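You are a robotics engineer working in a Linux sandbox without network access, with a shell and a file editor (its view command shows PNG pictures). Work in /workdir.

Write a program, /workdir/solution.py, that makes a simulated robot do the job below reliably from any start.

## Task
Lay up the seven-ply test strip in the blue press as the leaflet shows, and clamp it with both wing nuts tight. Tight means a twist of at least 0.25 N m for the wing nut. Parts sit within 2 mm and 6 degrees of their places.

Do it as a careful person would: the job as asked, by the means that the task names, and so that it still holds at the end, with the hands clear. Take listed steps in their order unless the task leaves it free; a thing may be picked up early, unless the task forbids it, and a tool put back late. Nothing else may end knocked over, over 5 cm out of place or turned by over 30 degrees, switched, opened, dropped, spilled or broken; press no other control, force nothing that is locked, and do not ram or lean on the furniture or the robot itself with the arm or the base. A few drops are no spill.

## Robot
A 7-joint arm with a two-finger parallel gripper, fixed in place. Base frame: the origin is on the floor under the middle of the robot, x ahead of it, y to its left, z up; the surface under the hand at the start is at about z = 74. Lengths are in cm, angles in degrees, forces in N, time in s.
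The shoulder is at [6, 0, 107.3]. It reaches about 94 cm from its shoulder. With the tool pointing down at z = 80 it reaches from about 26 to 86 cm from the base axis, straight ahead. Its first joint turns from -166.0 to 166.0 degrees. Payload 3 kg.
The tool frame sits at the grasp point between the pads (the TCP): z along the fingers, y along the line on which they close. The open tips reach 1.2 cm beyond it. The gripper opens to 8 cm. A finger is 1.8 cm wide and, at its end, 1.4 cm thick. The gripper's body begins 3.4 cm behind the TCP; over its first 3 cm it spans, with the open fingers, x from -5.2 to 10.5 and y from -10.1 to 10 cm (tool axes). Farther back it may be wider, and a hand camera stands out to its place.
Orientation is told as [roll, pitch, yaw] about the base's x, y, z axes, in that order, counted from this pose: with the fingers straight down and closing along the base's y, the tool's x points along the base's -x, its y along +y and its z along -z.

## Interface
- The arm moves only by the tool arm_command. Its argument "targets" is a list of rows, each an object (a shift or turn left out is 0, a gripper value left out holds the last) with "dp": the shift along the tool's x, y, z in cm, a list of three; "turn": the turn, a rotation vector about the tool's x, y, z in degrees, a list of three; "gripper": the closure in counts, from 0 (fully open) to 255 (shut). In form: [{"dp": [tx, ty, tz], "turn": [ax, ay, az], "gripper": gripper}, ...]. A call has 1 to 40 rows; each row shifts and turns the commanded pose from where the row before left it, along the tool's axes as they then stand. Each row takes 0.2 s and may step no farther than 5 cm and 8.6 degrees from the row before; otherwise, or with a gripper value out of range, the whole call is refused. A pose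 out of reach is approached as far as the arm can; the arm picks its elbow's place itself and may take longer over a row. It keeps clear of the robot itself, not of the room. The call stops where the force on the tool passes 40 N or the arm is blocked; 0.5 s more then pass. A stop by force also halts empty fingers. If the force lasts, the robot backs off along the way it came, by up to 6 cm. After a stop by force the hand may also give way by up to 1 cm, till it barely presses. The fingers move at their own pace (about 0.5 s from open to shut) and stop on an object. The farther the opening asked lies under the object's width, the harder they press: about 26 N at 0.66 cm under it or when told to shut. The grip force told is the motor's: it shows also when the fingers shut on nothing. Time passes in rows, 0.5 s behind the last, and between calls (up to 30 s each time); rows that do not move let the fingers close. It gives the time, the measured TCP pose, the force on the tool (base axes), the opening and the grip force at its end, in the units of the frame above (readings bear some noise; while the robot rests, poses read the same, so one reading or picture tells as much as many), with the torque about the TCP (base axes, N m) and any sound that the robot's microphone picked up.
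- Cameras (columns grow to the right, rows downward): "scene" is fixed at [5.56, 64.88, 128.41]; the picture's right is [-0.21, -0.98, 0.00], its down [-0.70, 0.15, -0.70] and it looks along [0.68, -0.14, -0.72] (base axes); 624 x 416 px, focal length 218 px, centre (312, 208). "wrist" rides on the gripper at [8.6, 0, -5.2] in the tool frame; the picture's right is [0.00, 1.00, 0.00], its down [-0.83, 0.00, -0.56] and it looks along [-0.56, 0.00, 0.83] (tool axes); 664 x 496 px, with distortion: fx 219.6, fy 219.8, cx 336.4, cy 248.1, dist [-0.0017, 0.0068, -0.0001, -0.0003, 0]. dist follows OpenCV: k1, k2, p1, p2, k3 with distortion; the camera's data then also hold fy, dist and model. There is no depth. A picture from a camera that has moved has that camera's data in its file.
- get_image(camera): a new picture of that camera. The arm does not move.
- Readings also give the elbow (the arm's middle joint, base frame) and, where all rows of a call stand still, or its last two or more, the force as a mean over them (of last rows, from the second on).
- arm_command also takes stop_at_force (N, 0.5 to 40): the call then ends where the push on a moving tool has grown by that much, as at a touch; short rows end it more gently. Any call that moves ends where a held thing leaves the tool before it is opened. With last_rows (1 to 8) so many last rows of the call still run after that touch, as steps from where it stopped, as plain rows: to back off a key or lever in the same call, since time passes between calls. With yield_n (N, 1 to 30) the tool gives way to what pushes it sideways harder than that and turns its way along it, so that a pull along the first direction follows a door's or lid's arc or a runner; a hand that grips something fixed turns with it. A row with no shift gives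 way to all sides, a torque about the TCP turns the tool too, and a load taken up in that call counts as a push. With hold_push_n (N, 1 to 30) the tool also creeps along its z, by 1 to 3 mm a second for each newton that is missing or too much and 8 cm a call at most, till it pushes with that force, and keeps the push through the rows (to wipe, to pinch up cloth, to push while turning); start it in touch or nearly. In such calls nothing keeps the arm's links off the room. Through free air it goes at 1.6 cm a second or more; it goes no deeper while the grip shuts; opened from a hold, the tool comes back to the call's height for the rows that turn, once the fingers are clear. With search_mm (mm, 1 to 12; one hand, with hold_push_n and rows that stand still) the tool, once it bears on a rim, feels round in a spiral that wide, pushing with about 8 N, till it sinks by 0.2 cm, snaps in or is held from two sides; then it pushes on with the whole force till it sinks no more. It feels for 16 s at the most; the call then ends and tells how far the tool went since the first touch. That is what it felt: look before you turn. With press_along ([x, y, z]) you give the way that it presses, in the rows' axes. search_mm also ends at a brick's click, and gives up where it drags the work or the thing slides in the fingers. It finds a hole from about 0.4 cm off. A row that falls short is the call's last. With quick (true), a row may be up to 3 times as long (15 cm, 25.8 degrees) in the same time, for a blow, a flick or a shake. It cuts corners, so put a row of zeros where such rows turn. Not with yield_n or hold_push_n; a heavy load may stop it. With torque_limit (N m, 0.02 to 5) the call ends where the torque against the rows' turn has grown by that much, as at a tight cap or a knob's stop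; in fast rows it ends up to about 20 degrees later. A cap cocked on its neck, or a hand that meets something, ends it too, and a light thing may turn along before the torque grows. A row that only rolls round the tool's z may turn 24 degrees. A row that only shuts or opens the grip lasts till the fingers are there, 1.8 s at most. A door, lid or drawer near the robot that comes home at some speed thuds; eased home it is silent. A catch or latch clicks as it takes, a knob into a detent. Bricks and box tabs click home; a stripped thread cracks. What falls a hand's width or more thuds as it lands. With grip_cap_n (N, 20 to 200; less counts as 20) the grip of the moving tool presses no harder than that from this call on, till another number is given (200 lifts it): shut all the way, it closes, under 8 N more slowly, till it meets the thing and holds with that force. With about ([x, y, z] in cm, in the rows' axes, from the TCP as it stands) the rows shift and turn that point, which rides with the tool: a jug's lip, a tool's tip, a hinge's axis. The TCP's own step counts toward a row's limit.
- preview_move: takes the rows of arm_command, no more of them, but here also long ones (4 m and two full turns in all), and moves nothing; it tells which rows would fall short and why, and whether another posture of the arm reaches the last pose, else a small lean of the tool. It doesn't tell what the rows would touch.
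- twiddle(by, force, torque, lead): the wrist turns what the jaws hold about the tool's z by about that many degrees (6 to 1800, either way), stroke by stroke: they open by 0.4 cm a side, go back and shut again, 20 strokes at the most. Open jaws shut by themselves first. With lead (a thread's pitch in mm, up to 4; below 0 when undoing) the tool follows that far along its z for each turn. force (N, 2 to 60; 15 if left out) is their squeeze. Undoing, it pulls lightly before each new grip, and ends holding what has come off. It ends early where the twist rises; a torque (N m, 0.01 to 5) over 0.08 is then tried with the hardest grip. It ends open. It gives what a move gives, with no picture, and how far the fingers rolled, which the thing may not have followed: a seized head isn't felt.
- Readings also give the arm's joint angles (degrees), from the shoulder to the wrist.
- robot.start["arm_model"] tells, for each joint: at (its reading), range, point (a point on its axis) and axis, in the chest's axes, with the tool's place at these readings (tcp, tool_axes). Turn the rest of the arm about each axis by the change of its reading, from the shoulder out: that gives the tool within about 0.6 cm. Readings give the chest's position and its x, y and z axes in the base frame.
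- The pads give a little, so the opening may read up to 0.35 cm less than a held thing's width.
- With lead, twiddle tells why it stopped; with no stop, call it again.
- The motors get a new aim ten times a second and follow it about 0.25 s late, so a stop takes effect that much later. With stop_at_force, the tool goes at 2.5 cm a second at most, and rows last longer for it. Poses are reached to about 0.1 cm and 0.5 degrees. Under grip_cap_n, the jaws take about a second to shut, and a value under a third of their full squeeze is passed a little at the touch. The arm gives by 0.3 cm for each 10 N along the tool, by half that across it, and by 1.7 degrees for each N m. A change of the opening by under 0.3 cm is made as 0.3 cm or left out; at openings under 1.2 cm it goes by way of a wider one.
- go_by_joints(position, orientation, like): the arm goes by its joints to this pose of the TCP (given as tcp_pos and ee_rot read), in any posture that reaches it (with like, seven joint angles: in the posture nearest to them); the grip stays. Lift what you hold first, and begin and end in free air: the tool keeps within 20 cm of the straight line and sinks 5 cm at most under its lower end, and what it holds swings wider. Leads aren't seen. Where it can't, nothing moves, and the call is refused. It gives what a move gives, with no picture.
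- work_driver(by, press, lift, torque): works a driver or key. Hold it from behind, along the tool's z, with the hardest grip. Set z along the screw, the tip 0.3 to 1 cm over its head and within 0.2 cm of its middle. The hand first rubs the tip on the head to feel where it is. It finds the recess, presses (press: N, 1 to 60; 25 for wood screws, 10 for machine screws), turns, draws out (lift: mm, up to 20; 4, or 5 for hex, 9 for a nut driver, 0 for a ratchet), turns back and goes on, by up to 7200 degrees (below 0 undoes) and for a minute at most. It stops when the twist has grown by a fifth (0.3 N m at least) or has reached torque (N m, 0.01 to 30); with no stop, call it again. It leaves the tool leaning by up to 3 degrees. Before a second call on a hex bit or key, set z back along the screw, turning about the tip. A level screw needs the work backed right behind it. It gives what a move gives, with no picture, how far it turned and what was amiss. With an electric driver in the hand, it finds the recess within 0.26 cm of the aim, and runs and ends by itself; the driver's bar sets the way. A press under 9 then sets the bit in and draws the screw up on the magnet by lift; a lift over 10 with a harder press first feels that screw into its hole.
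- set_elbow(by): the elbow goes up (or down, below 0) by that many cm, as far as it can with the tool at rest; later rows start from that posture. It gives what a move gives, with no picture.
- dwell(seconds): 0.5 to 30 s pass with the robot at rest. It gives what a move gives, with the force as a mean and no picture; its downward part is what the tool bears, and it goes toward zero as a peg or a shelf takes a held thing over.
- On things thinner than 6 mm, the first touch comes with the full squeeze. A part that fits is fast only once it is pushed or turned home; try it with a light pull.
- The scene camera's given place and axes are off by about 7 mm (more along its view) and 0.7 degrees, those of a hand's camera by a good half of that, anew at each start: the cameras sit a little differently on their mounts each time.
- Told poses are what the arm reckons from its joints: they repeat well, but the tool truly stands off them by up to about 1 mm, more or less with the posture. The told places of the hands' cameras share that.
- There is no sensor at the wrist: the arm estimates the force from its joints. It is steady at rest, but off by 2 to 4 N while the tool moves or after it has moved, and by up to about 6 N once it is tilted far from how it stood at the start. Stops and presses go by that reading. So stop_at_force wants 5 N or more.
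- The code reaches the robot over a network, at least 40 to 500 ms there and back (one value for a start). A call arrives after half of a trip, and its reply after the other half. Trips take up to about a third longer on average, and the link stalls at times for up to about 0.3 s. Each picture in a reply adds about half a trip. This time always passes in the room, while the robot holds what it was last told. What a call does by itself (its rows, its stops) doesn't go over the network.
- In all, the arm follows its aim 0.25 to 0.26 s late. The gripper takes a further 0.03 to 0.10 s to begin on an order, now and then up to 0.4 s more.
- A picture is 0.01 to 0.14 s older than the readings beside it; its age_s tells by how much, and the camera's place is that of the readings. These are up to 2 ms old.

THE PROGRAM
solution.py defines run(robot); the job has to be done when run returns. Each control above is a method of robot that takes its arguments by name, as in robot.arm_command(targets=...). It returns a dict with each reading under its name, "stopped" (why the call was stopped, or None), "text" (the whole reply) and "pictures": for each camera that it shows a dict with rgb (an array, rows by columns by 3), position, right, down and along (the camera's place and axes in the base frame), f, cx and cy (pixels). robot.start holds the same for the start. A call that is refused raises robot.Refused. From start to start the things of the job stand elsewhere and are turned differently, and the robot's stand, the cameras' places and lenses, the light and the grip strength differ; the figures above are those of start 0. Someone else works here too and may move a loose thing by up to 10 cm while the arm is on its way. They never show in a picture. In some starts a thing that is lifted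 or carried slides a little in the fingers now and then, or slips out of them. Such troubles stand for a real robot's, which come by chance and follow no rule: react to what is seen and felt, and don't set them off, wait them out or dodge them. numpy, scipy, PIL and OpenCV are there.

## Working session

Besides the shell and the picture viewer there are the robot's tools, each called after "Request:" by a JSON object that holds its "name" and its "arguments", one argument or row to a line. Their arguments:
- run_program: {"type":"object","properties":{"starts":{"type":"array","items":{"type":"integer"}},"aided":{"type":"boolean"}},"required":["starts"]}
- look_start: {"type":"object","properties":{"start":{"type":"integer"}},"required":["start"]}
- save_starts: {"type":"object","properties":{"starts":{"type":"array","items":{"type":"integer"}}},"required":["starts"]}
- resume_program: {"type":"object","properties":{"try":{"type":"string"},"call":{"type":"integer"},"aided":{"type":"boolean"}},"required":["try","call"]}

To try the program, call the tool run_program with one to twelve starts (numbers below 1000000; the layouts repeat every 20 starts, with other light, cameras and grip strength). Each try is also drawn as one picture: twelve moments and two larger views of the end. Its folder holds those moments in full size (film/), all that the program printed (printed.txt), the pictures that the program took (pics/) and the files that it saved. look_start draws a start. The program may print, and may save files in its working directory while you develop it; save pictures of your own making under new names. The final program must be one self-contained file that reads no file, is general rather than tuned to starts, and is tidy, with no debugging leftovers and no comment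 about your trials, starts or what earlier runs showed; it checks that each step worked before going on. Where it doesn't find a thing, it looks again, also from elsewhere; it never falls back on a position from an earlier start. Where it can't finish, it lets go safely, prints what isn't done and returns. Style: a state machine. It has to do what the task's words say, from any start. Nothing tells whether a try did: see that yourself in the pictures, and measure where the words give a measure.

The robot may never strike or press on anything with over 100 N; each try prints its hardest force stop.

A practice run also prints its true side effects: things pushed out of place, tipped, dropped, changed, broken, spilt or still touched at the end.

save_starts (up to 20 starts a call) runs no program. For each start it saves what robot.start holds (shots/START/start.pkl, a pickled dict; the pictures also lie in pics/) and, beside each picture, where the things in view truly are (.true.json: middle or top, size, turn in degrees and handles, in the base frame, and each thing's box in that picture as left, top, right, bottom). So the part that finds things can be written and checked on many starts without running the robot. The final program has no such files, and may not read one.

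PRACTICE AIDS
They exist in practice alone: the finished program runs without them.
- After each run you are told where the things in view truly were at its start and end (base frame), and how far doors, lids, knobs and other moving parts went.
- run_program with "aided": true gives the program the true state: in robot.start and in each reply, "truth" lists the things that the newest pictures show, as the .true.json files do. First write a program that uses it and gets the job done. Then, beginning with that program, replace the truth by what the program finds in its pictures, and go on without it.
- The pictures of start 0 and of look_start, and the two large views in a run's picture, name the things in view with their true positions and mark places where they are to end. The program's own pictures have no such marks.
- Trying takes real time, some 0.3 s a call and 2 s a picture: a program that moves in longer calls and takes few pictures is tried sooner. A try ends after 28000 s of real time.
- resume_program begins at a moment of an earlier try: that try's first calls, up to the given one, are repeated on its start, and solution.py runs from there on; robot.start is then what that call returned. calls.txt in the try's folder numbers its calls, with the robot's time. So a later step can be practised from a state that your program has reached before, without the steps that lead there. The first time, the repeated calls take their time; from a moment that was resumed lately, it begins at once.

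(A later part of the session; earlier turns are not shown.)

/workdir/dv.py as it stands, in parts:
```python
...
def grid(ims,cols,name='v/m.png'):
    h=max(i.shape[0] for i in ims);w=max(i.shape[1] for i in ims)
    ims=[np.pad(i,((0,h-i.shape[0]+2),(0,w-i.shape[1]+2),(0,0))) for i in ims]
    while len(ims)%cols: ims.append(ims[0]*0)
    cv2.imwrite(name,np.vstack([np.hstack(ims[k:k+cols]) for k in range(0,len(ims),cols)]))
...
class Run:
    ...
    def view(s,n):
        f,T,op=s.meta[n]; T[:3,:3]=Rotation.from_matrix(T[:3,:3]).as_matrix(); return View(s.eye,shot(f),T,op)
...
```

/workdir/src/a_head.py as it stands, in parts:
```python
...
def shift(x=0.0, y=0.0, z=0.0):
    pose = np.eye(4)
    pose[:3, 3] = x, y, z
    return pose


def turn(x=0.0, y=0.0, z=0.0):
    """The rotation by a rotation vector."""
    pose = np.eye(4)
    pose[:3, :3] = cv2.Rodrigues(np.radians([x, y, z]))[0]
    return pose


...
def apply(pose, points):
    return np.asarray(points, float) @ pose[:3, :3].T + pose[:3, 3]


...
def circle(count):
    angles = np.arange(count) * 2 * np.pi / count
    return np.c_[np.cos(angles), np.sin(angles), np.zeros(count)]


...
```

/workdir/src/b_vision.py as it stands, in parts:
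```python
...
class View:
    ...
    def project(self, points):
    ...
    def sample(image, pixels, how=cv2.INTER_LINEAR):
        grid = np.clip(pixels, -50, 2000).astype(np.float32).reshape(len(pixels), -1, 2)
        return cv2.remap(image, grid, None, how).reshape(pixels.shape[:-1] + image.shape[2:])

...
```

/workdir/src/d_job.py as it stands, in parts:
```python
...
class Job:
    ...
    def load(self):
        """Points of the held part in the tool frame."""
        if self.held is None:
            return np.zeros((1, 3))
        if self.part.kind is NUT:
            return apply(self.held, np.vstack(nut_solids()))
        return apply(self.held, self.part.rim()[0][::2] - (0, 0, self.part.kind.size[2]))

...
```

View /workdir/v/m.png

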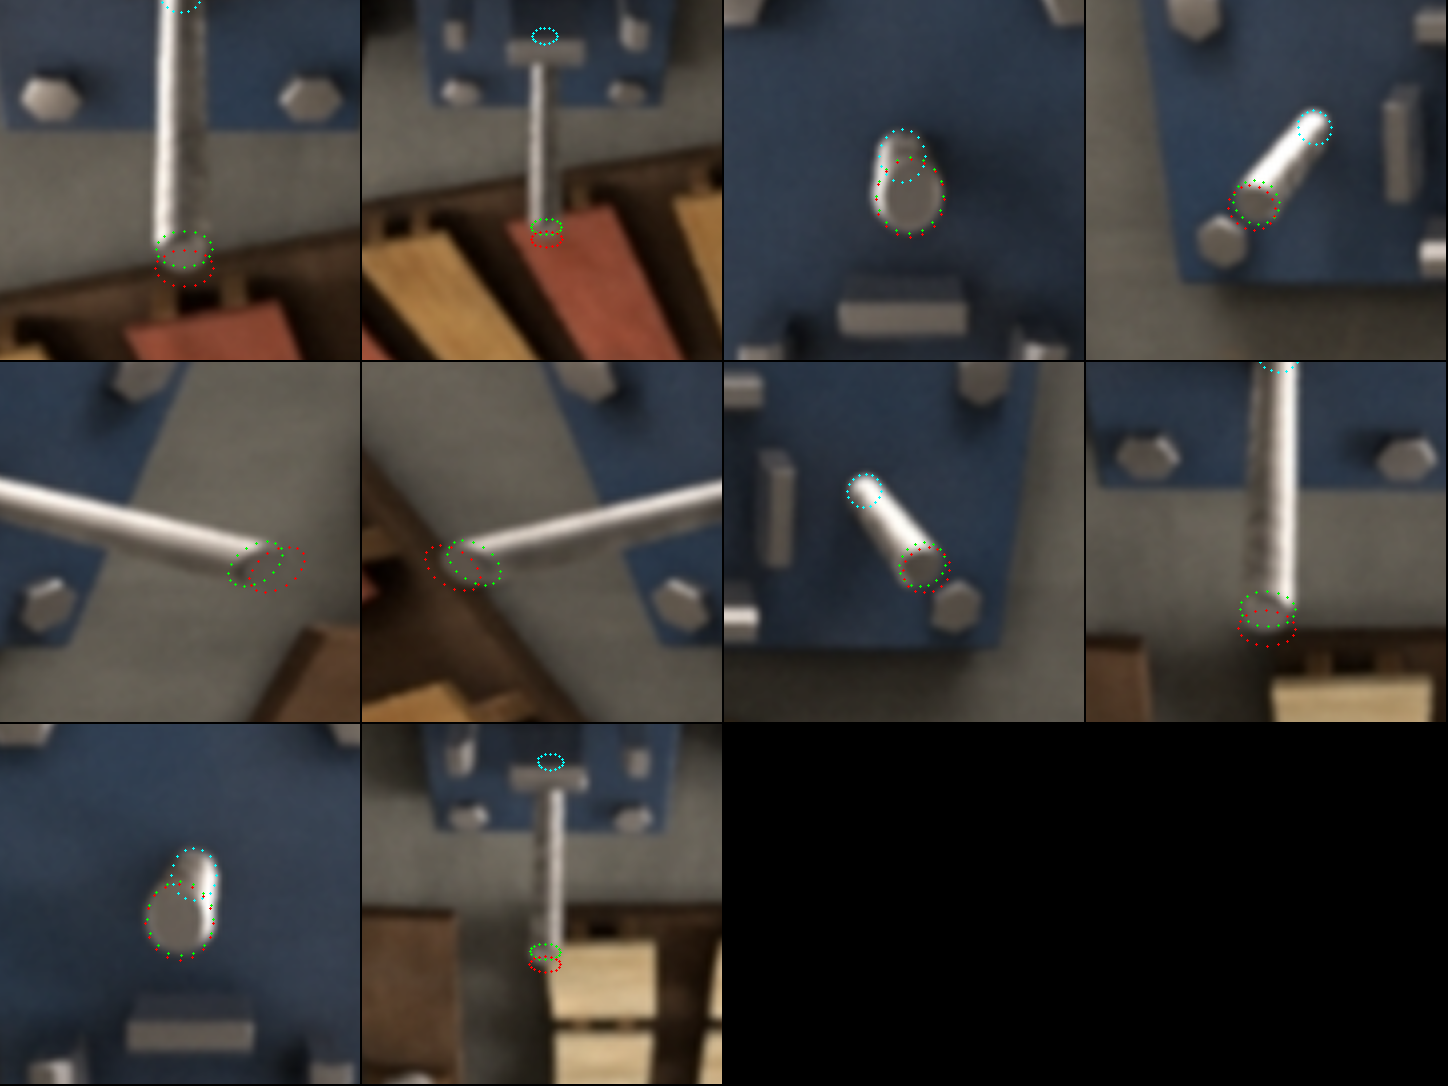

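```bash
cd /workdir; cat >> dv.py <<'E'
def pan(v,F,w,h,res=.04,gain=1.5,tick=1):
    gx,gy=np.meshgrid(np.arange(-w/2,w/2,res),np.arange(-h/2,h/2,res)); im=v.sample(v.rgb,v.project(apply(F,np.dstack([gx,gy,gx*0]))),cv2.INTER_CUBIC)
    im=np.clip(im*gain,0,255).astype(np.uint8)[:,:,::-1].copy()
    for x in range(-int(w/2),int(w/2)+1):
        for y in range(-int(h/2),int(h/2)+1):
            if x%tick==0 and y%tick==0: cv2.circle(im,(int(round((x+w/2)/res)),int(round((y+h/2)/res))),2 if x==0 or y==0 else 1,(0,255,0) if x%5==0 and y%5==0 else (0,0,255),-1)
    return im
E
python - <<'E'
from dv import *
r=Run('007_start5'); r.eye.seat,P=pickle.load(open('seat5.pkl','rb'))
grid([pan(r.view(245),shift(42.4,48.6,75.8)@turn(z=92),32,26,.05),pan(r.view(261),shift(57.2,-27.8,75.8)@turn(z=107),30,26,.05),pan(r.view(336),shift(62.1,53,75.6)@turn(z=87),20,10,.03),
pan(r.view(318),shift(62.1,53,74.8)@turn(z=87),30,10,.04),pan(r.view(296),shift(43.34,8.54,76.95)@turn(z=92.08)@shift(-13.8),6,6,.02),pan(r.view(296),shift(43.34,8.54,76.95)@turn(z=92.08)@shift(13.8),6,6,.02)],3)
E
```

```text
(no output)
```

View /workdir/v/m.png

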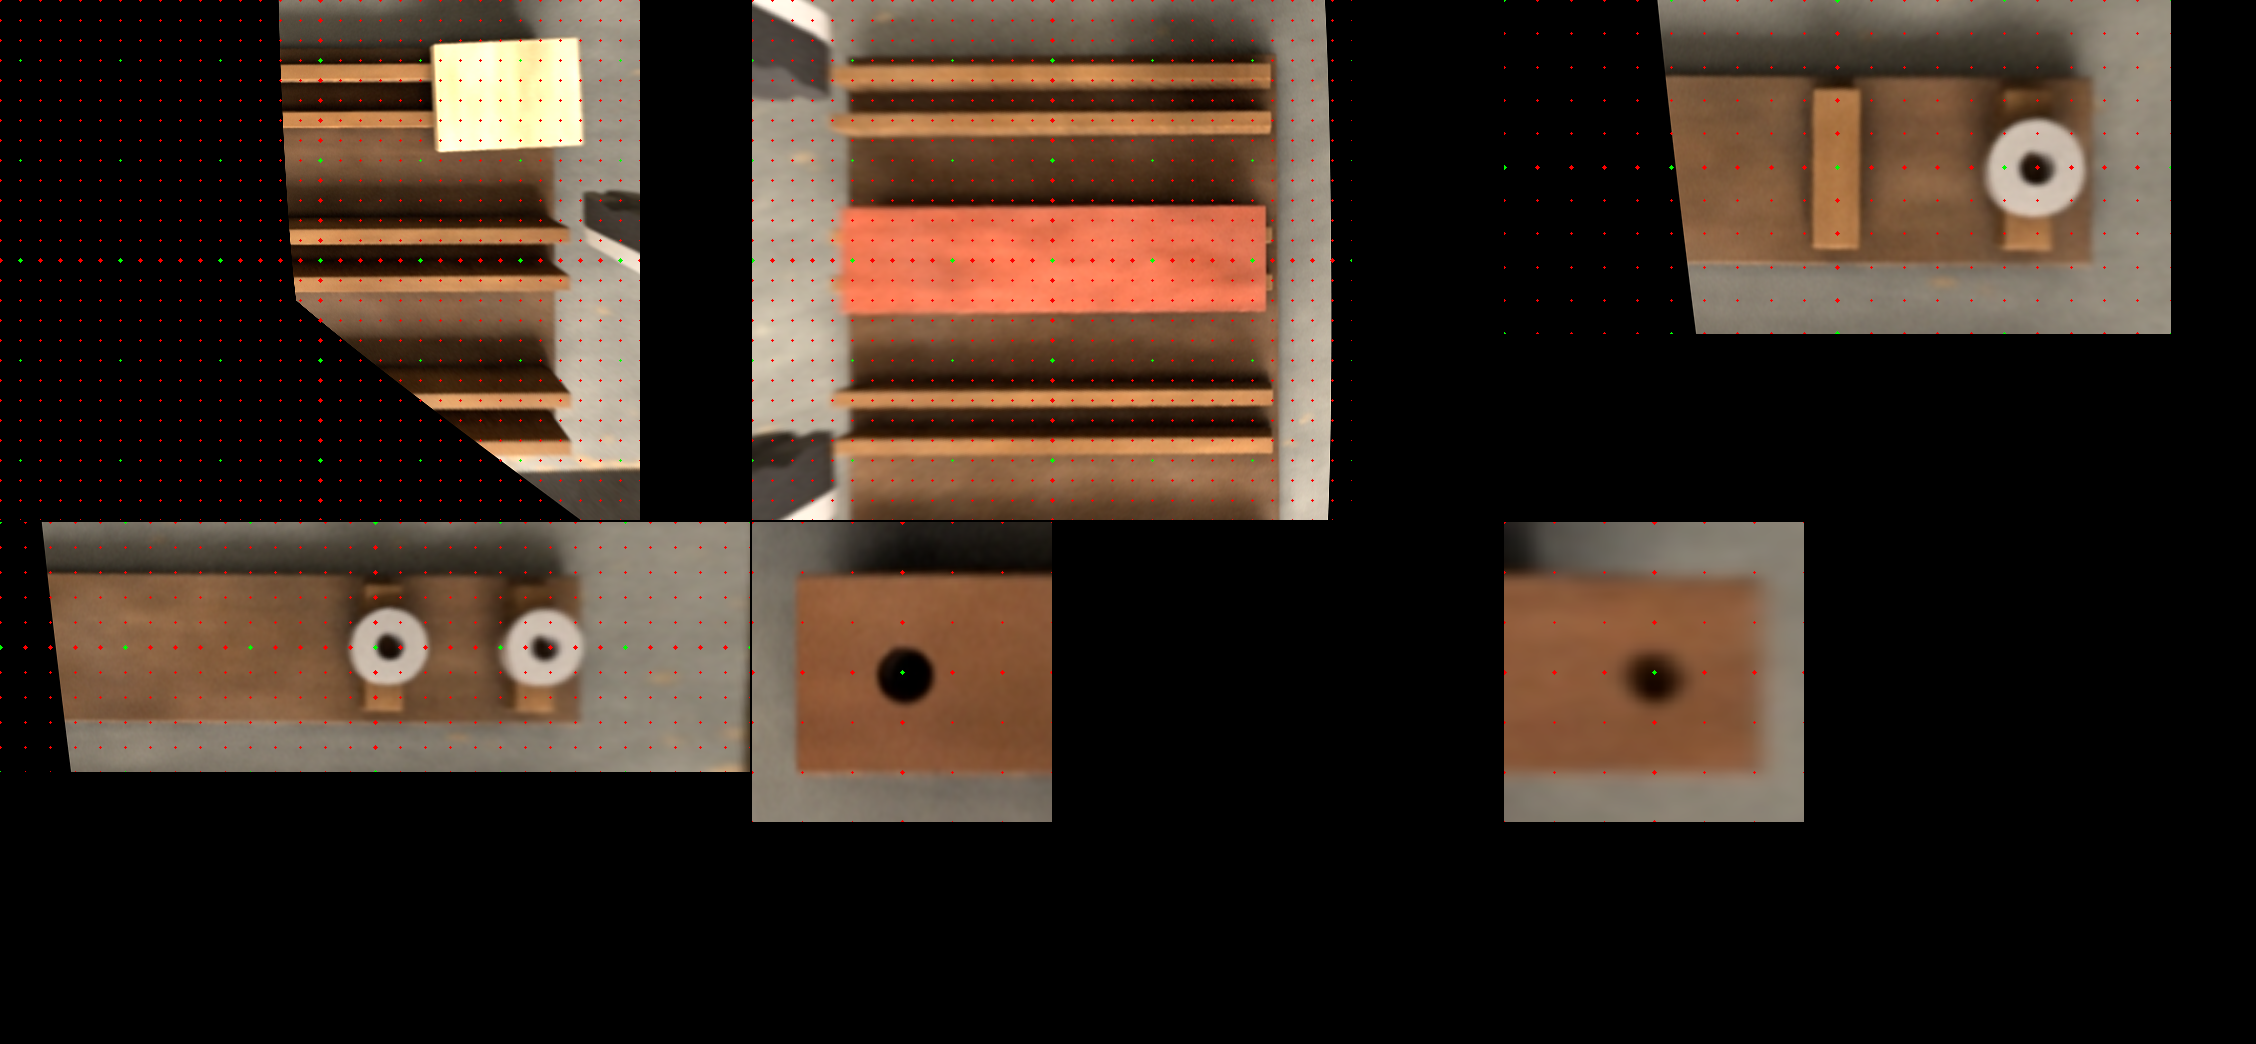

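```bash
cd /workdir && ls && wc -l src/*.py && cat build.py && cat src/a_head.py
```

```text
base.py
build.py
cal0.py
cal1.py
cal25.pkl
cal45.pkl
cal5.pkl
col.py
dv.py
ex1.py
ex2.py
ex3.py
ex4.py
me1.py
me2.py
me3.py
mont.py
mos.py
pics
runs
seat5.pkl
shots
solution.py
src
start0
t1.py
t2.py
t3.py
tl.py
v
  113 src/a_head.py
  322 src/b_vision.py
  163 src/c_arm.py
  401 src/d_job.py
   67 src/z_debug.py
 1066 total
"""build.py dev [RUNDIR CALL [extra.py]] | final"""
import sys,glob,pickle,base64,zlib,re
core=''.join(open(f).read() for f in sorted(glob.glob('/workdir/src/[a-y]_*.py')))
if sys.argv[1]=='final':
    out=''.join(l for l in core.splitlines(True) if not l.rstrip().endswith('#D'))
else:
    out=core+open('/workdir/src/z_debug.py').read()
    if len(sys.argv)>3:
        r=glob.glob('/workdir/runs/'+sys.argv[2]+'*')[0]; n=int(sys.argv[3])
        S=pickle.load(open(glob.glob(r+'/**/states.pkl',recursive=True)[0],'rb')); s=[x for x in S if x[0]==n][0]; print(r,s[:3])
        st=pickle.load(open('/workdir/shots/0/start.pkl','rb'))
        out+='_RESUME=(%d,%r,%r)\n'%(n,base64.b64encode(zlib.compress(s[3])),{k:st[k] for k in ('arm_model','chest position')})
        if len(sys.argv)>4: out+=open(sys.argv[4]).read()+'\n_EXTRA=extra\n'
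open('/workdir/solution.py','w').write(out); compile(out,'s','exec')
"""Lay up a seven-ply test strip in the press and clamp it with two wing nuts.

Lengths are in cm, angles in degrees, and poses are 4 x 4 matrices in the base frame.
"""
from collections import namedtuple
from itertools import product

import cv2
import numpy as np
from scipy.spatial.transform import Rotation

# ---------------------------------------------------------------- the things of the job

TABLE = 74.0

# size: length, width, thickness.  top: usual height of the top face over the bench.
# tint and spread: log brightness, log red/green and log green/blue against the bench.
Kind = namedtuple('Kind', 'name count size top tint spread')
PRESS = Kind('press', 1, (36.9, 9.9, 1.8), 1.8, (-0.5, -0.27, -0.34), (1.2, 0.24, 0.24))
FACE = Kind('face veneer', 2, (21.0, 5.2, 0.3), 2.1, (-0.4, 0.58, 0.25), (0.9, 0.16, 0.16))
CORE = Kind('core veneer', 2, (21.0, 5.2, 0.3), 2.1, (0.15, 0.24, 0.48), (0.7, 0.11, 0.16))
BAND = Kind('crossband', 9, (7.0, 5.2, 0.4), 2.2, (0.6, 0.08, 0.19), (0.55, 0.11, 0.14))
PLATE = Kind('pressure plate', 1, (21.0, 5.2, 1.0), 1.0, (0.55, 0.0, -0.03), (0.8, 0.09, 0.11))
BEAM = Kind('clamp beam', 1, (32.0, 4.0, 3.0), 3.0, (-0.4, 0.38, 0.33), (0.8, 0.11, 0.15))
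BOARD = Kind('nut board', 1, (24.0, 6.0, 0.8), 0.8, (-0.55, 0.28, 0.26), (0.8, 0.14, 0.18))
WASHER = Kind('washer', 2, (2.8, 2.8, 0.4), 2.0, (0.2, 0.01, -0.01), (0.9, 0.11, 0.14))
NUT = Kind('wing nut', 2, (5.4, 2.0, 2.6), 1.0, (0.0, 0.28, 1.0), (1.3, 0.22, 0.42))
LEAFLET = Kind('leaflet', 1, (42.0, 29.0, 0.3), 0.0, (0.65, 0.04, 0.06), (0.45, 0.1, 0.13))
BLOCKS = (PRESS, FACE, CORE, BAND, PLATE, BEAM, BOARD)

STUD_X, STUD_TOP, GUIDE_TOP = 13.8, 7.3, 3.2
WASHER_HOLE = 0.53
HUB_RADIUS, HUB_HEIGHT, WING_THICKNESS = 0.98, 1.17, 0.4
WING = ((0.9, 0.08), (2.6, 1.17), (2.67, 2.13), (2.36, 2.5), (1.8, 2.5), (0.72, 1.17))
LEAFLET_SLOPE = 62.0

# ---------------------------------------------------------------- geometry

DOWN = np.diag([-1.0, 1.0, -1.0, 1.0])
inv = np.linalg.inv
norm = np.linalg.norm


def shift(x=0.0, y=0.0, z=0.0):
    pose = np.eye(4)
    pose[:3, 3] = x, y, z
    return pose


def turn(x=0.0, y=0.0, z=0.0):
    """The rotation by a rotation vector."""
    pose = np.eye(4)
    pose[:3, :3] = cv2.Rodrigues(np.radians([x, y, z]))[0]
    return pose


def tool_turn(roll=0.0, pitch=0.0, yaw=0.0):
    """The tool's axes for an orientation as the robot tells it."""
    return turn(z=yaw) @ turn(y=pitch) @ turn(x=roll) @ DOWN


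def twist_of(pose):
    return np.r_[pose[:3, 3], Rotation.from_matrix(pose[:3, :3]).as_rotvec(degrees=True)]


def pose_of(twist):
    return shift(*twist[:3]) @ turn(*twist[3:])


def apply(pose, points):
    return np.asarray(points, float) @ pose[:3, :3].T + pose[:3, 3]


def heading(vector):
    return np.degrees(np.arctan2(vector[1], vector[0]))


def tilt(pose):
    return np.degrees(np.arccos(np.clip(pose[2, 2], -1, 1)))


def apart(pose, other):
    """The level distance between two poses."""
    return norm(pose[:2, 3] - other[:2, 3])


def circle(count):
    angles = np.arange(count) * 2 * np.pi / count
    return np.c_[np.cos(angles), np.sin(angles), np.zeros(count)]


class Thing:
    """A nut's origin is the middle of its seat; that of all others the middle of the top face."""

    def __init__(self, kind, pose, score=0.0):
        self.kind, self.pose, self.score = kind, pose, score

    def rim(self):
        """Points round the top face, their outward normals, and the side that each lies on."""
        length, width, _ = self.kind.size
        if self.kind is WASHER:
            normals = circle(40)
            return normals * length / 2, normals, np.arange(40) // 10
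        points, normals, sides = [], [], []
        for side, normal in enumerate(circle(4)):
            out, half = (width / 2, length / 2) if side % 2 else (length / 2, width / 2)
            for along in np.linspace(0.3 - half, half - 0.3, int(min(half * 6, 40))):
                points.append(normal * out + np.array([-normal[1], normal[0], 0]) * along)
                normals.append(normal)
                sides.append(side)
        return np.array(points), np.array(normals), np.array(sides)
```

```bash
cd /workdir && cat src/b_vision.py
```

```text
# ---------------------------------------------------------------- seeing

ON_BENCH = np.array([1.0, 1.0, 0.03, 0.1, 0.1, 5.0])
ANYHOW = np.array([1.0, 1.0, 0.4, 3.0, 2.0, 5.0])
MOUNT = np.array([0.25, 0.25, 0.25, 0.3, 0.3, 0.3])


def finger_corners(opening, side):
    """The pad and the shank of one finger, in the tool frame."""
    pad = [(x, y, z) for x in (-0.9, 0.9) for y, z in ((0, 1.2), (1.4, 1.2), (0, -0.9), (1.6, -0.9))]
    shank = [(x, y, z) for x in (-1.05, 1.05) for y, z in ((0.1, -0.7), (1.6, -0.7), (0.3, -3.5), (3.0, -3.5))]
    return [(np.array(part) + (0, opening / 2, 0)) * (1, side, 1) for part in (pad, shank)]


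class Eye:
    """What is learnt about the wrist camera: its true seat on the mount and its colour cast."""

    def __init__(self):
        self.seat = np.eye(4)
        self.grey = np.array([np.log(105), 0.05, 0.1])

    def balance(self, views):
        """Take the commonest dull colour on the bench as grey."""
        spots = np.vstack([circle(180) * radius + (0, 0, TABLE) for radius in range(50, 86, 2)])
        tints = np.vstack([view.sample(view.logs, view.project(spots))[view.sees(spots)] for view in views])
        grey = self.grey
        for width in (2, 1.5, 1, 1, 1):
            weights = np.exp(-0.5 * (((tints - grey) / (0.25, 0.04, 0.05) / width) ** 2).sum(1))
            grey = weights @ tints / weights.sum()
        self.grey[1:] = grey[1:]

    def likeness(self, logs, kind):
        distance = ((logs - (self.grey + kind.tint).astype(np.float32)) / np.float32(kind.spread)) ** 2
        return 1 / (1 + distance.sum(-1) ** 3)


class View:
    """One picture of the wrist camera, with the hand's own outline masked out."""

    def __init__(self, eye, shot, tool, opening):
        self.eye, self.tool = eye, tool
        self.lens = shot['f'], shot.get('fy', shot['f']), shot['cx'] - 0.5, shot['cy'] - 0.5
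        self.distortion = shot.get('dist', np.zeros(5))
        self.told = shift(*shot['position'])
        axes = np.array([shot['right'], shot['down'], shot['along']], float).T
        self.told[:3, :3] = Rotation.from_matrix(axes).as_matrix()
        self.rgb = cv2.GaussianBlur(np.asarray(shot['rgb'], np.float32), (0, 0), 0.6)
        red, green, blue = np.moveaxis(np.log(self.rgb + 4), 2, 0)
        self.logs = np.dstack([green, red - green, green - blue])
        self.logs[self.rgb[..., 1] > 245, 1:] = eye.grey[1:]
        hidden = np.zeros(green.shape, np.uint8)
        hidden[int(0.86 * len(hidden)):] = 1
        for part in finger_corners(opening, 1) + finger_corners(opening, -1):
            cv2.fillConvexPoly(hidden, cv2.convexHull(self.project(apply(tool, part)).astype(np.int32)), 1)
        self.clear = 1 - cv2.dilate(hidden, np.ones((15, 15), np.uint8)).astype(np.float32)
        self.clear[:3] = self.clear[:, :3] = self.clear[:, -3:] = 0

    @property
    def pose(self):
        return self.told @ self.eye.seat

    def project(self, points):
        pose = self.pose
        local = (points - pose[:3, 3]) @ pose[:3, :3]
        x, y = np.moveaxis(local[..., :2] / np.maximum(local[..., 2:], 0.01), -1, 0)
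        k1, k2, p1, p2 = self.distortion[:4]
        square = np.minimum(x * x + y * y, 5)
        gain = 1 + k1 * square + k2 * square * square
        fx, fy, cx, cy = self.lens
        far = square >= 5
        return np.stack([cx + fx * (x * gain + ~far * 2 * p1 * x * y + p2 * (square + 2 * x * x * ~far)),
                         cy + fy * (y * gain + ~far * 2 * p2 * x * y + p1 * (square + 2 * y * y * ~far))], -1)

    @staticmethod
    def sample(image, pixels, how=cv2.INTER_LINEAR):
        grid = np.clip(pixels, -50, 2000).astype(np.float32).reshape(len(pixels), -1, 2)
        return cv2.remap(image, grid, None, how).reshape(pixels.shape[:-1] + image.shape[2:])

    def sees(self, points):
        return self.sample(self.clear, self.project(points)) > 0.99

    def plan(self, middle, span, step, height):
        """The picture redrawn as a plan of one level: tints, visibility and each cell's place."""
        line = np.arange(-round(span / step), round(span / step) + 1) * step
        places = np.dstack(np.meshgrid(middle[0] + line, middle[1] + line) + (np.full((len(line),) * 2, height),))
        pixels = self.project(places)
        return self.sample(self.logs, pixels), self.sample(self.clear, pixels) > 0.99, places

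    def edges(self, thing, reach):
        """Search across the thing's outline: model points, image normals, offsets and sides."""
        rim, normals, sides = thing.rim()
        camera = apply(inv(thing.pose), self.pose[:3, 3])
        foot = rim - (0, 0, thing.kind.size[2])
        facing = ((camera - rim) * normals).sum(1)
        wall = facing * thing.kind.size[2] * self.lens[0] / ((camera - rim) ** 2).sum(1)
        usable = (wall < 0.7) | ((wall > reach + 2.5) & (thing.kind is not PRESS))
        usable &= norm(camera - rim, axis=1) < 60
        rim, foot, normals, sides = rim[usable], foot[usable], normals[usable], sides[usable]
        if not len(rim):
            return None
        pixels = self.project(apply(thing.pose, rim))
        along = self.project(apply(thing.pose, rim + 0.02 * np.cross((0, 0, 1), normals))) - pixels
        along /= norm(along, axis=1, keepdims=True) + 1e-9
        across = along[:, ::-1] * (1, -1)
        across *= np.sign(((self.project(apply(thing.pose, rim + 0.02 * normals)) - pixels) * across).sum(1))[:, None]
        steps = np.arange(-reach - 1, reach + 1.01, 0.5)
        lines = pixels[:, None] + across[:, None] * steps[:, None]
        visible = self.sample(self.clear, lines).min(1) > 0.99
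        profile = sum(self.sample(self.rgb, lines + k * along[:, None], cv2.INTER_CUBIC) for k in (-1, 0, 1)) / 3
        slope = norm(profile[:, 2:] - profile[:, :-2], axis=2)
        before, peak, after = slope[:, :-2], slope[:, 1:-1], slope[:, 2:]
        inside = self.eye.likeness(self.sample(self.logs, lines[:, 2:-2] - 2.5 * across[:, None]), thing.kind)
        merit = (peak >= before) * (peak >= after) * (peak > 4) * np.sqrt(peak) * inside
        merit = merit * np.exp(-0.5 * (steps[2:-2] / reach) ** 2)
        best = np.arange(len(rim)), merit.argmax(1)
        bend = np.minimum(before[best] - 2 * peak[best] + after[best], -1e-6)
        offsets = steps[2:-2][best[1]] + np.clip(0.25 * (before[best] - after[best]) / bend, -0.5, 0.5)
        offsets[merit[best] < 0.25] = 99
        return rim[visible], across[visible], offsets[visible], sides[visible]


def refine(things, views, freedom, reaches=(8, 6, 4, 3, 2, 2), calibrate=False):
    """Fit the things' outlines to the pictures; a score is the share of outline that is confirmed."""
    eye = views[0].eye
    starts = [thing.pose for thing in things] + [np.eye(4)]
    stiffness = np.r_[np.tile(freedom, len(things)), MOUNT] ** -2.0
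    for reach in reaches:
        slopes, offsets, owners = [np.zeros((0, len(stiffness)))], [[]], [np.zeros((0, 2))]
        for view, (k, thing) in product(views, enumerate(things)):
            found = view.edges(thing, reach)
            if found is None or not len(found[0]):
                continue
            rim, across, offset, sides = found
            points = apply(thing.pose, rim)
            pull = np.stack([((view.project(points + step) - view.project(points)) * across).sum(1) * 100
                             for step in np.eye(3) / 100], 1)
            slope = np.zeros((len(rim), len(stiffness)))
            own = pull @ thing.pose[:3, :3]
            slope[:, 6 * k:6 * k + 6] = np.c_[own, np.radians(np.cross(rim, own))]
            if calibrate:
                own = -pull @ view.pose[:3, :3]
                slope[:, -6:] = np.c_[own, np.radians(np.cross(apply(inv(view.pose), points), own))]
            slopes.append(slope)
            offsets.append(offset)
            owners.append(np.c_[np.full(len(rim), k), sides])
        slopes, offsets, owners = np.vstack(slopes), np.concatenate(offsets), np.vstack(owners)
        poses = [thing.pose for thing in things] + [eye.seat if calibrate else np.eye(4)]
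        moved = np.concatenate([twist_of(inv(start) @ pose) for start, pose in zip(starts, poses)])
        step = np.zeros(len(stiffness))
        for scale in (reach, reach / 2, reach / 3):
            weights = (offsets < 50) / (1 + ((offsets - slopes @ step) / scale) ** 2) ** 2
            step = np.linalg.solve(slopes.T @ (slopes * weights[:, None]) + np.diag(stiffness),
                                   slopes.T @ (weights * offsets) - moved * stiffness)
        for k, thing in enumerate(things):
            thing.pose = thing.pose @ pose_of(step[6 * k:6 * k + 6])
        if calibrate:
            eye.seat = eye.seat @ pose_of(step[-6:])
    confirmed = abs(offsets - slopes @ step) < 1.2
    for k, thing in enumerate(things):
        sides = [confirmed[(owners == (k, side)).all(1)] for side in range(4)]
        shares = [side.mean() for side in sides if len(side) >= 4]
        thing.score = float(np.mean(shares)) if len(shares) >= 3 else 0.0
        thing.dbg = [(len(s), round(float(s.mean()), 2) if len(s) else 0) for s in sides]  #D


def slid(image, x, y):
    """The image read at an offset of whole cells."""
    return cv2.warpAffine(image, np.float32([[1, 0, -round(x)], [0, 1, -round(y)]]), image.shape[::-1],
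                          flags=cv2.INTER_NEAREST)


def contrast(one, other):
    return np.minimum(cv2.transform(cv2.absdiff(one, other), np.float32([[3.0, 3.0, 3.0]])), 1)


def peaks(scores, least, gap):
    """The cells where the score is highest within the gap, best first."""
    rows, columns = np.nonzero((scores > least) & (scores >= cv2.dilate(scores, np.ones((gap, gap), np.uint8))))
    return sorted(zip(rows, columns), key=lambda cell: -scores[cell])[:14]


def spot_blocks(view, kinds, middle, span):
    """Rough poses of rectangular things, by their colour and their four sides."""
    step, level = 0.25, TABLE + 2.0
    logs, seen, places = view.plan(middle, span, step, level)
    camera, size = view.pose[:3, 3], seen.shape
    likeness = {kind: np.where(seen, view.eye.likeness(logs, kind), np.float32(0.5)) for kind in kinds}
    best = {kind: (np.zeros(size, np.float32), np.zeros(size)) for kind in kinds}
    scales = {kind: (camera[2] - level) / (camera[2] - TABLE - kind.top) for kind in kinds}
    for angle in range(0, 180, 3):
        spin = cv2.getRotationMatrix2D(((size[0] - 1) / 2,) * 2, angle, 1)
        tints = cv2.warpAffine(logs, spin, size)
        known = cv2.erode(cv2.warpAffine(seen.astype(np.uint8), spin, size), np.ones((5, 5), np.uint8)) > 0
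        steps = [np.where(known, contrast(np.roll(tints, 2, axis), np.roll(tints, -1, axis)), np.float32(0.35))
                 for axis in (0, 1)]
        for kind in kinds:
            length, width = np.array(kind.size[:2]) * scales[kind] / step
            box = int(length / 2 - 1) * 2 + 1, int(width / 2 - 1) * 2 + 1
            long_side, end = cv2.blur(steps[0], (box[0], 1)), cv2.blur(steps[1], (1, box[1]))
            sides = [slid(long_side, 0, 0.5 + width / 2), slid(long_side, 0, 0.5 - width / 2),
                     slid(end, 0.5 + length / 2, 0), slid(end, 0.5 - length / 2, 0)]
            score = cv2.blur(cv2.warpAffine(likeness[kind], spin, size), box)
            score *= sum(sides) / 8 + np.minimum.reduce(sides) / 2
            score = cv2.warpAffine(score, spin, size, flags=cv2.INTER_LINEAR | cv2.WARP_INVERSE_MAP)
            best[kind][1][score > best[kind][0]] = angle
            np.maximum(best[kind][0], score, out=best[kind][0])
    return [Thing(kind, shift(*(camera + (places[cell] - camera) / scales[kind])) @ turn(z=angles[cell]), scores[cell])
            for kind, (scores, angles) in best.items() for cell in peaks(scores, 0.33, 25)]


def spot_washers(view, middle, span, top=WASHER.top):
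    """Rough poses of washers: grey rings that stand out from their ground and their hole."""
    step = 0.125
    logs, seen, places = view.plan(middle, span, step, TABLE + top)

    def ring(image, radius):
        return [np.roll(image, tuple(np.round(way[:2] * radius / step).astype(int)), (0, 1)) for way in circle(12)]

    face = ring(logs, 1.0)
    mean = sum(face) / len(face)
    scores = sum(ring(view.eye.likeness(logs, WASHER) * seen, 1.0)) / len(face)
    scores *= sum(contrast(mean, ground) for ground in ring(logs, 1.8)) / len(face)
    scores *= contrast(mean, cv2.blur(logs, (3, 3))) * (1 - sum(contrast(mean, part) for part in face) / len(face))
    return [Thing(WASHER, shift(*places[cell]), scores[cell]) for cell in peaks(scores, 0.15, 25)]


def spot_nuts(view, middle, span):
    """Rough places of wing nuts: patches of brass of about their size."""
    logs, seen, places = view.plan(middle, span, 0.25, TABLE + NUT.top)
    brass = view.eye.likeness(logs, NUT) * seen
    scores = cv2.GaussianBlur(brass, (0, 0), 6) - cv2.GaussianBlur(brass, (0, 0), 16)
    return [Thing(NUT, shift(*places[cell]), scores[cell]) for cell in peaks(scores, 0.07, 17)]


def spot_leaflet(views, press):
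    """The leaflet's foot: a long step from bench to paper behind the press."""
    half = LEAFLET.size[0] / 2
    foot = np.c_[np.linspace(1 - half, half - 1, 12), np.zeros((12, 2))]
    lean = np.radians(LEAFLET_SLOPE)
    rise = np.array([0, -np.cos(lean), np.sin(lean)])
    ends = np.array([(side * (half - 0.6), 0, 0) + rise * up for side in (-1, 1) for up in (2, 5, 8)])
    paper = np.vstack([foot + 0.7 * rise, ends])
    beyond = np.vstack([foot + (0, 0.7, 0), ends + np.sign(ends * (1, 0, 0)) * 1.4])
    places = np.array(list(product(np.arange(-22, 22.1), np.arange(-36, -6, 0.5), [-PRESS.top])))
    best = Thing(LEAFLET, None)
    maps = [view.eye.likeness(view.logs, LEAFLET) * view.clear for view in views]
    for angle in range(-24, 25, 2):
        inner, outer = (apply(press.pose, places[:, None] + apply(turn(z=angle), spots)) for spots in (paper, beyond))
        steps = [view.sample(like, view.project(inner)) * view.sample(view.clear - like, view.project(outer))
                 for view, like in zip(views, maps)]
        scores = np.max(steps, 0).mean(1)
        if scores.max() > best.score:
            best = Thing(LEAFLET, press.pose @ shift(*places[scores.argmax()]) @ turn(z=angle), scores.max())
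    return best


def nut_solids():
    """The hub and the two wings as convex point sets in the nut's frame."""
    ring = circle(16) * HUB_RADIUS
    wing = np.array([(x, y * WING_THICKNESS / 2, z) for x, z in WING for y in (-1, 1)])
    return np.vstack([ring, ring + (0, 0, HUB_HEIGHT)]), wing, wing * (-1, 1, 1)


class NutFit:
    """Matches the silhouette of a wing nut with the brass seen round a place."""

    def __init__(self, views, place):
        self.solids = nut_solids()
        self.patches = []
        for view in views:
            radius = 4.3 * view.lens[0] / norm(view.pose[:3, 3] - place)
            grid = np.array(list(product(np.linspace(-radius, radius, 49), repeat=2)))
            pixels = grid[norm(grid, axis=1) < radius] + view.project(place)
            pixels = pixels[view.sample(view.clear, pixels) > 0.99]
            if len(pixels) > 900:
                brass = view.sample(self.brass(view), pixels)
                self.patches.append((view, pixels, brass, max(radius / 24, 1.6)))

    @staticmethod
    def brass(view):
        tint = view.logs - view.eye.grey
        return np.clip((tint[..., 2] - 0.5 * np.maximum(tint[..., 1] - 0.25, 0) - 0.3) / 0.36, 0, 1).astype(np.float32)

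    def drawn(self, pose):
        for view, pixels, brass, blur in self.patches:
            outside = np.inf
            for solid in self.solids:
                hull = cv2.convexHull(view.project(apply(pose, solid)).astype(np.float32))[:, 0]
                normals = (np.roll(hull, -1, 0) - hull)[:, ::-1] * (1, -1)
                normals /= norm(normals, axis=1, keepdims=True) + 1e-9
                outside = np.minimum(outside, (normals @ pixels.T - (normals * hull).sum(1)[:, None]).max(0))
            yield np.clip(0.5 - outside / (2 * blur), 0, 1), brass

    def misfit(self, pose):
        return np.concatenate([model - brass for model, brass in self.drawn(pose)])

    def improve(self, start, freedom, rounds=8):
        """The nut near the start that fits best; its score is the overlap of model and brass."""
        pose, stiffness = start, np.asarray(freedom, float) ** -2.0
        nudges = np.array([0.03, 0.03, 0.03, 1.0, 1.0, 1.0])
        for _ in range(rounds):
            misfit = self.misfit(pose)
            slopes = np.stack([self.misfit(pose @ pose_of(nudge)) - misfit for nudge in np.diag(nudges)], 1) / nudges
            step = np.linalg.solve(slopes.T @ slopes + np.diag(stiffness),
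                                   -slopes.T @ misfit - stiffness * twist_of(inv(start) @ pose))
            pose = pose @ pose_of(step)
        model, brass = np.hstack(list(self.drawn(pose)))
        return Thing(NUT, pose, np.minimum(model, brass).sum() / (np.maximum(model, brass).sum() + 1e-6))


def fit_nut(views, place):
    """The pose of a wing nut that lies or stands near the place."""
    fit = NutFit(views, place)
    if not fit.patches:
        return Thing(NUT, shift(*place))
    starts = [shift(*place) @ turn(z=yaw) @ turn(x=lying) @ shift(z=-1.25)
              for yaw in range(0, 360, 20) for lying in (0, 90) if lying or yaw < 180]
    starts.sort(key=lambda start: norm(fit.misfit(start)))
    rough = max((fit.improve(start, (1, 0.3, 1, 5, 10, 5), 4) for start in starts[:4]), key=lambda nut: nut.score)
    return fit.improve(rough.pose, (1, 1, 1, 10, 10, 15))
```

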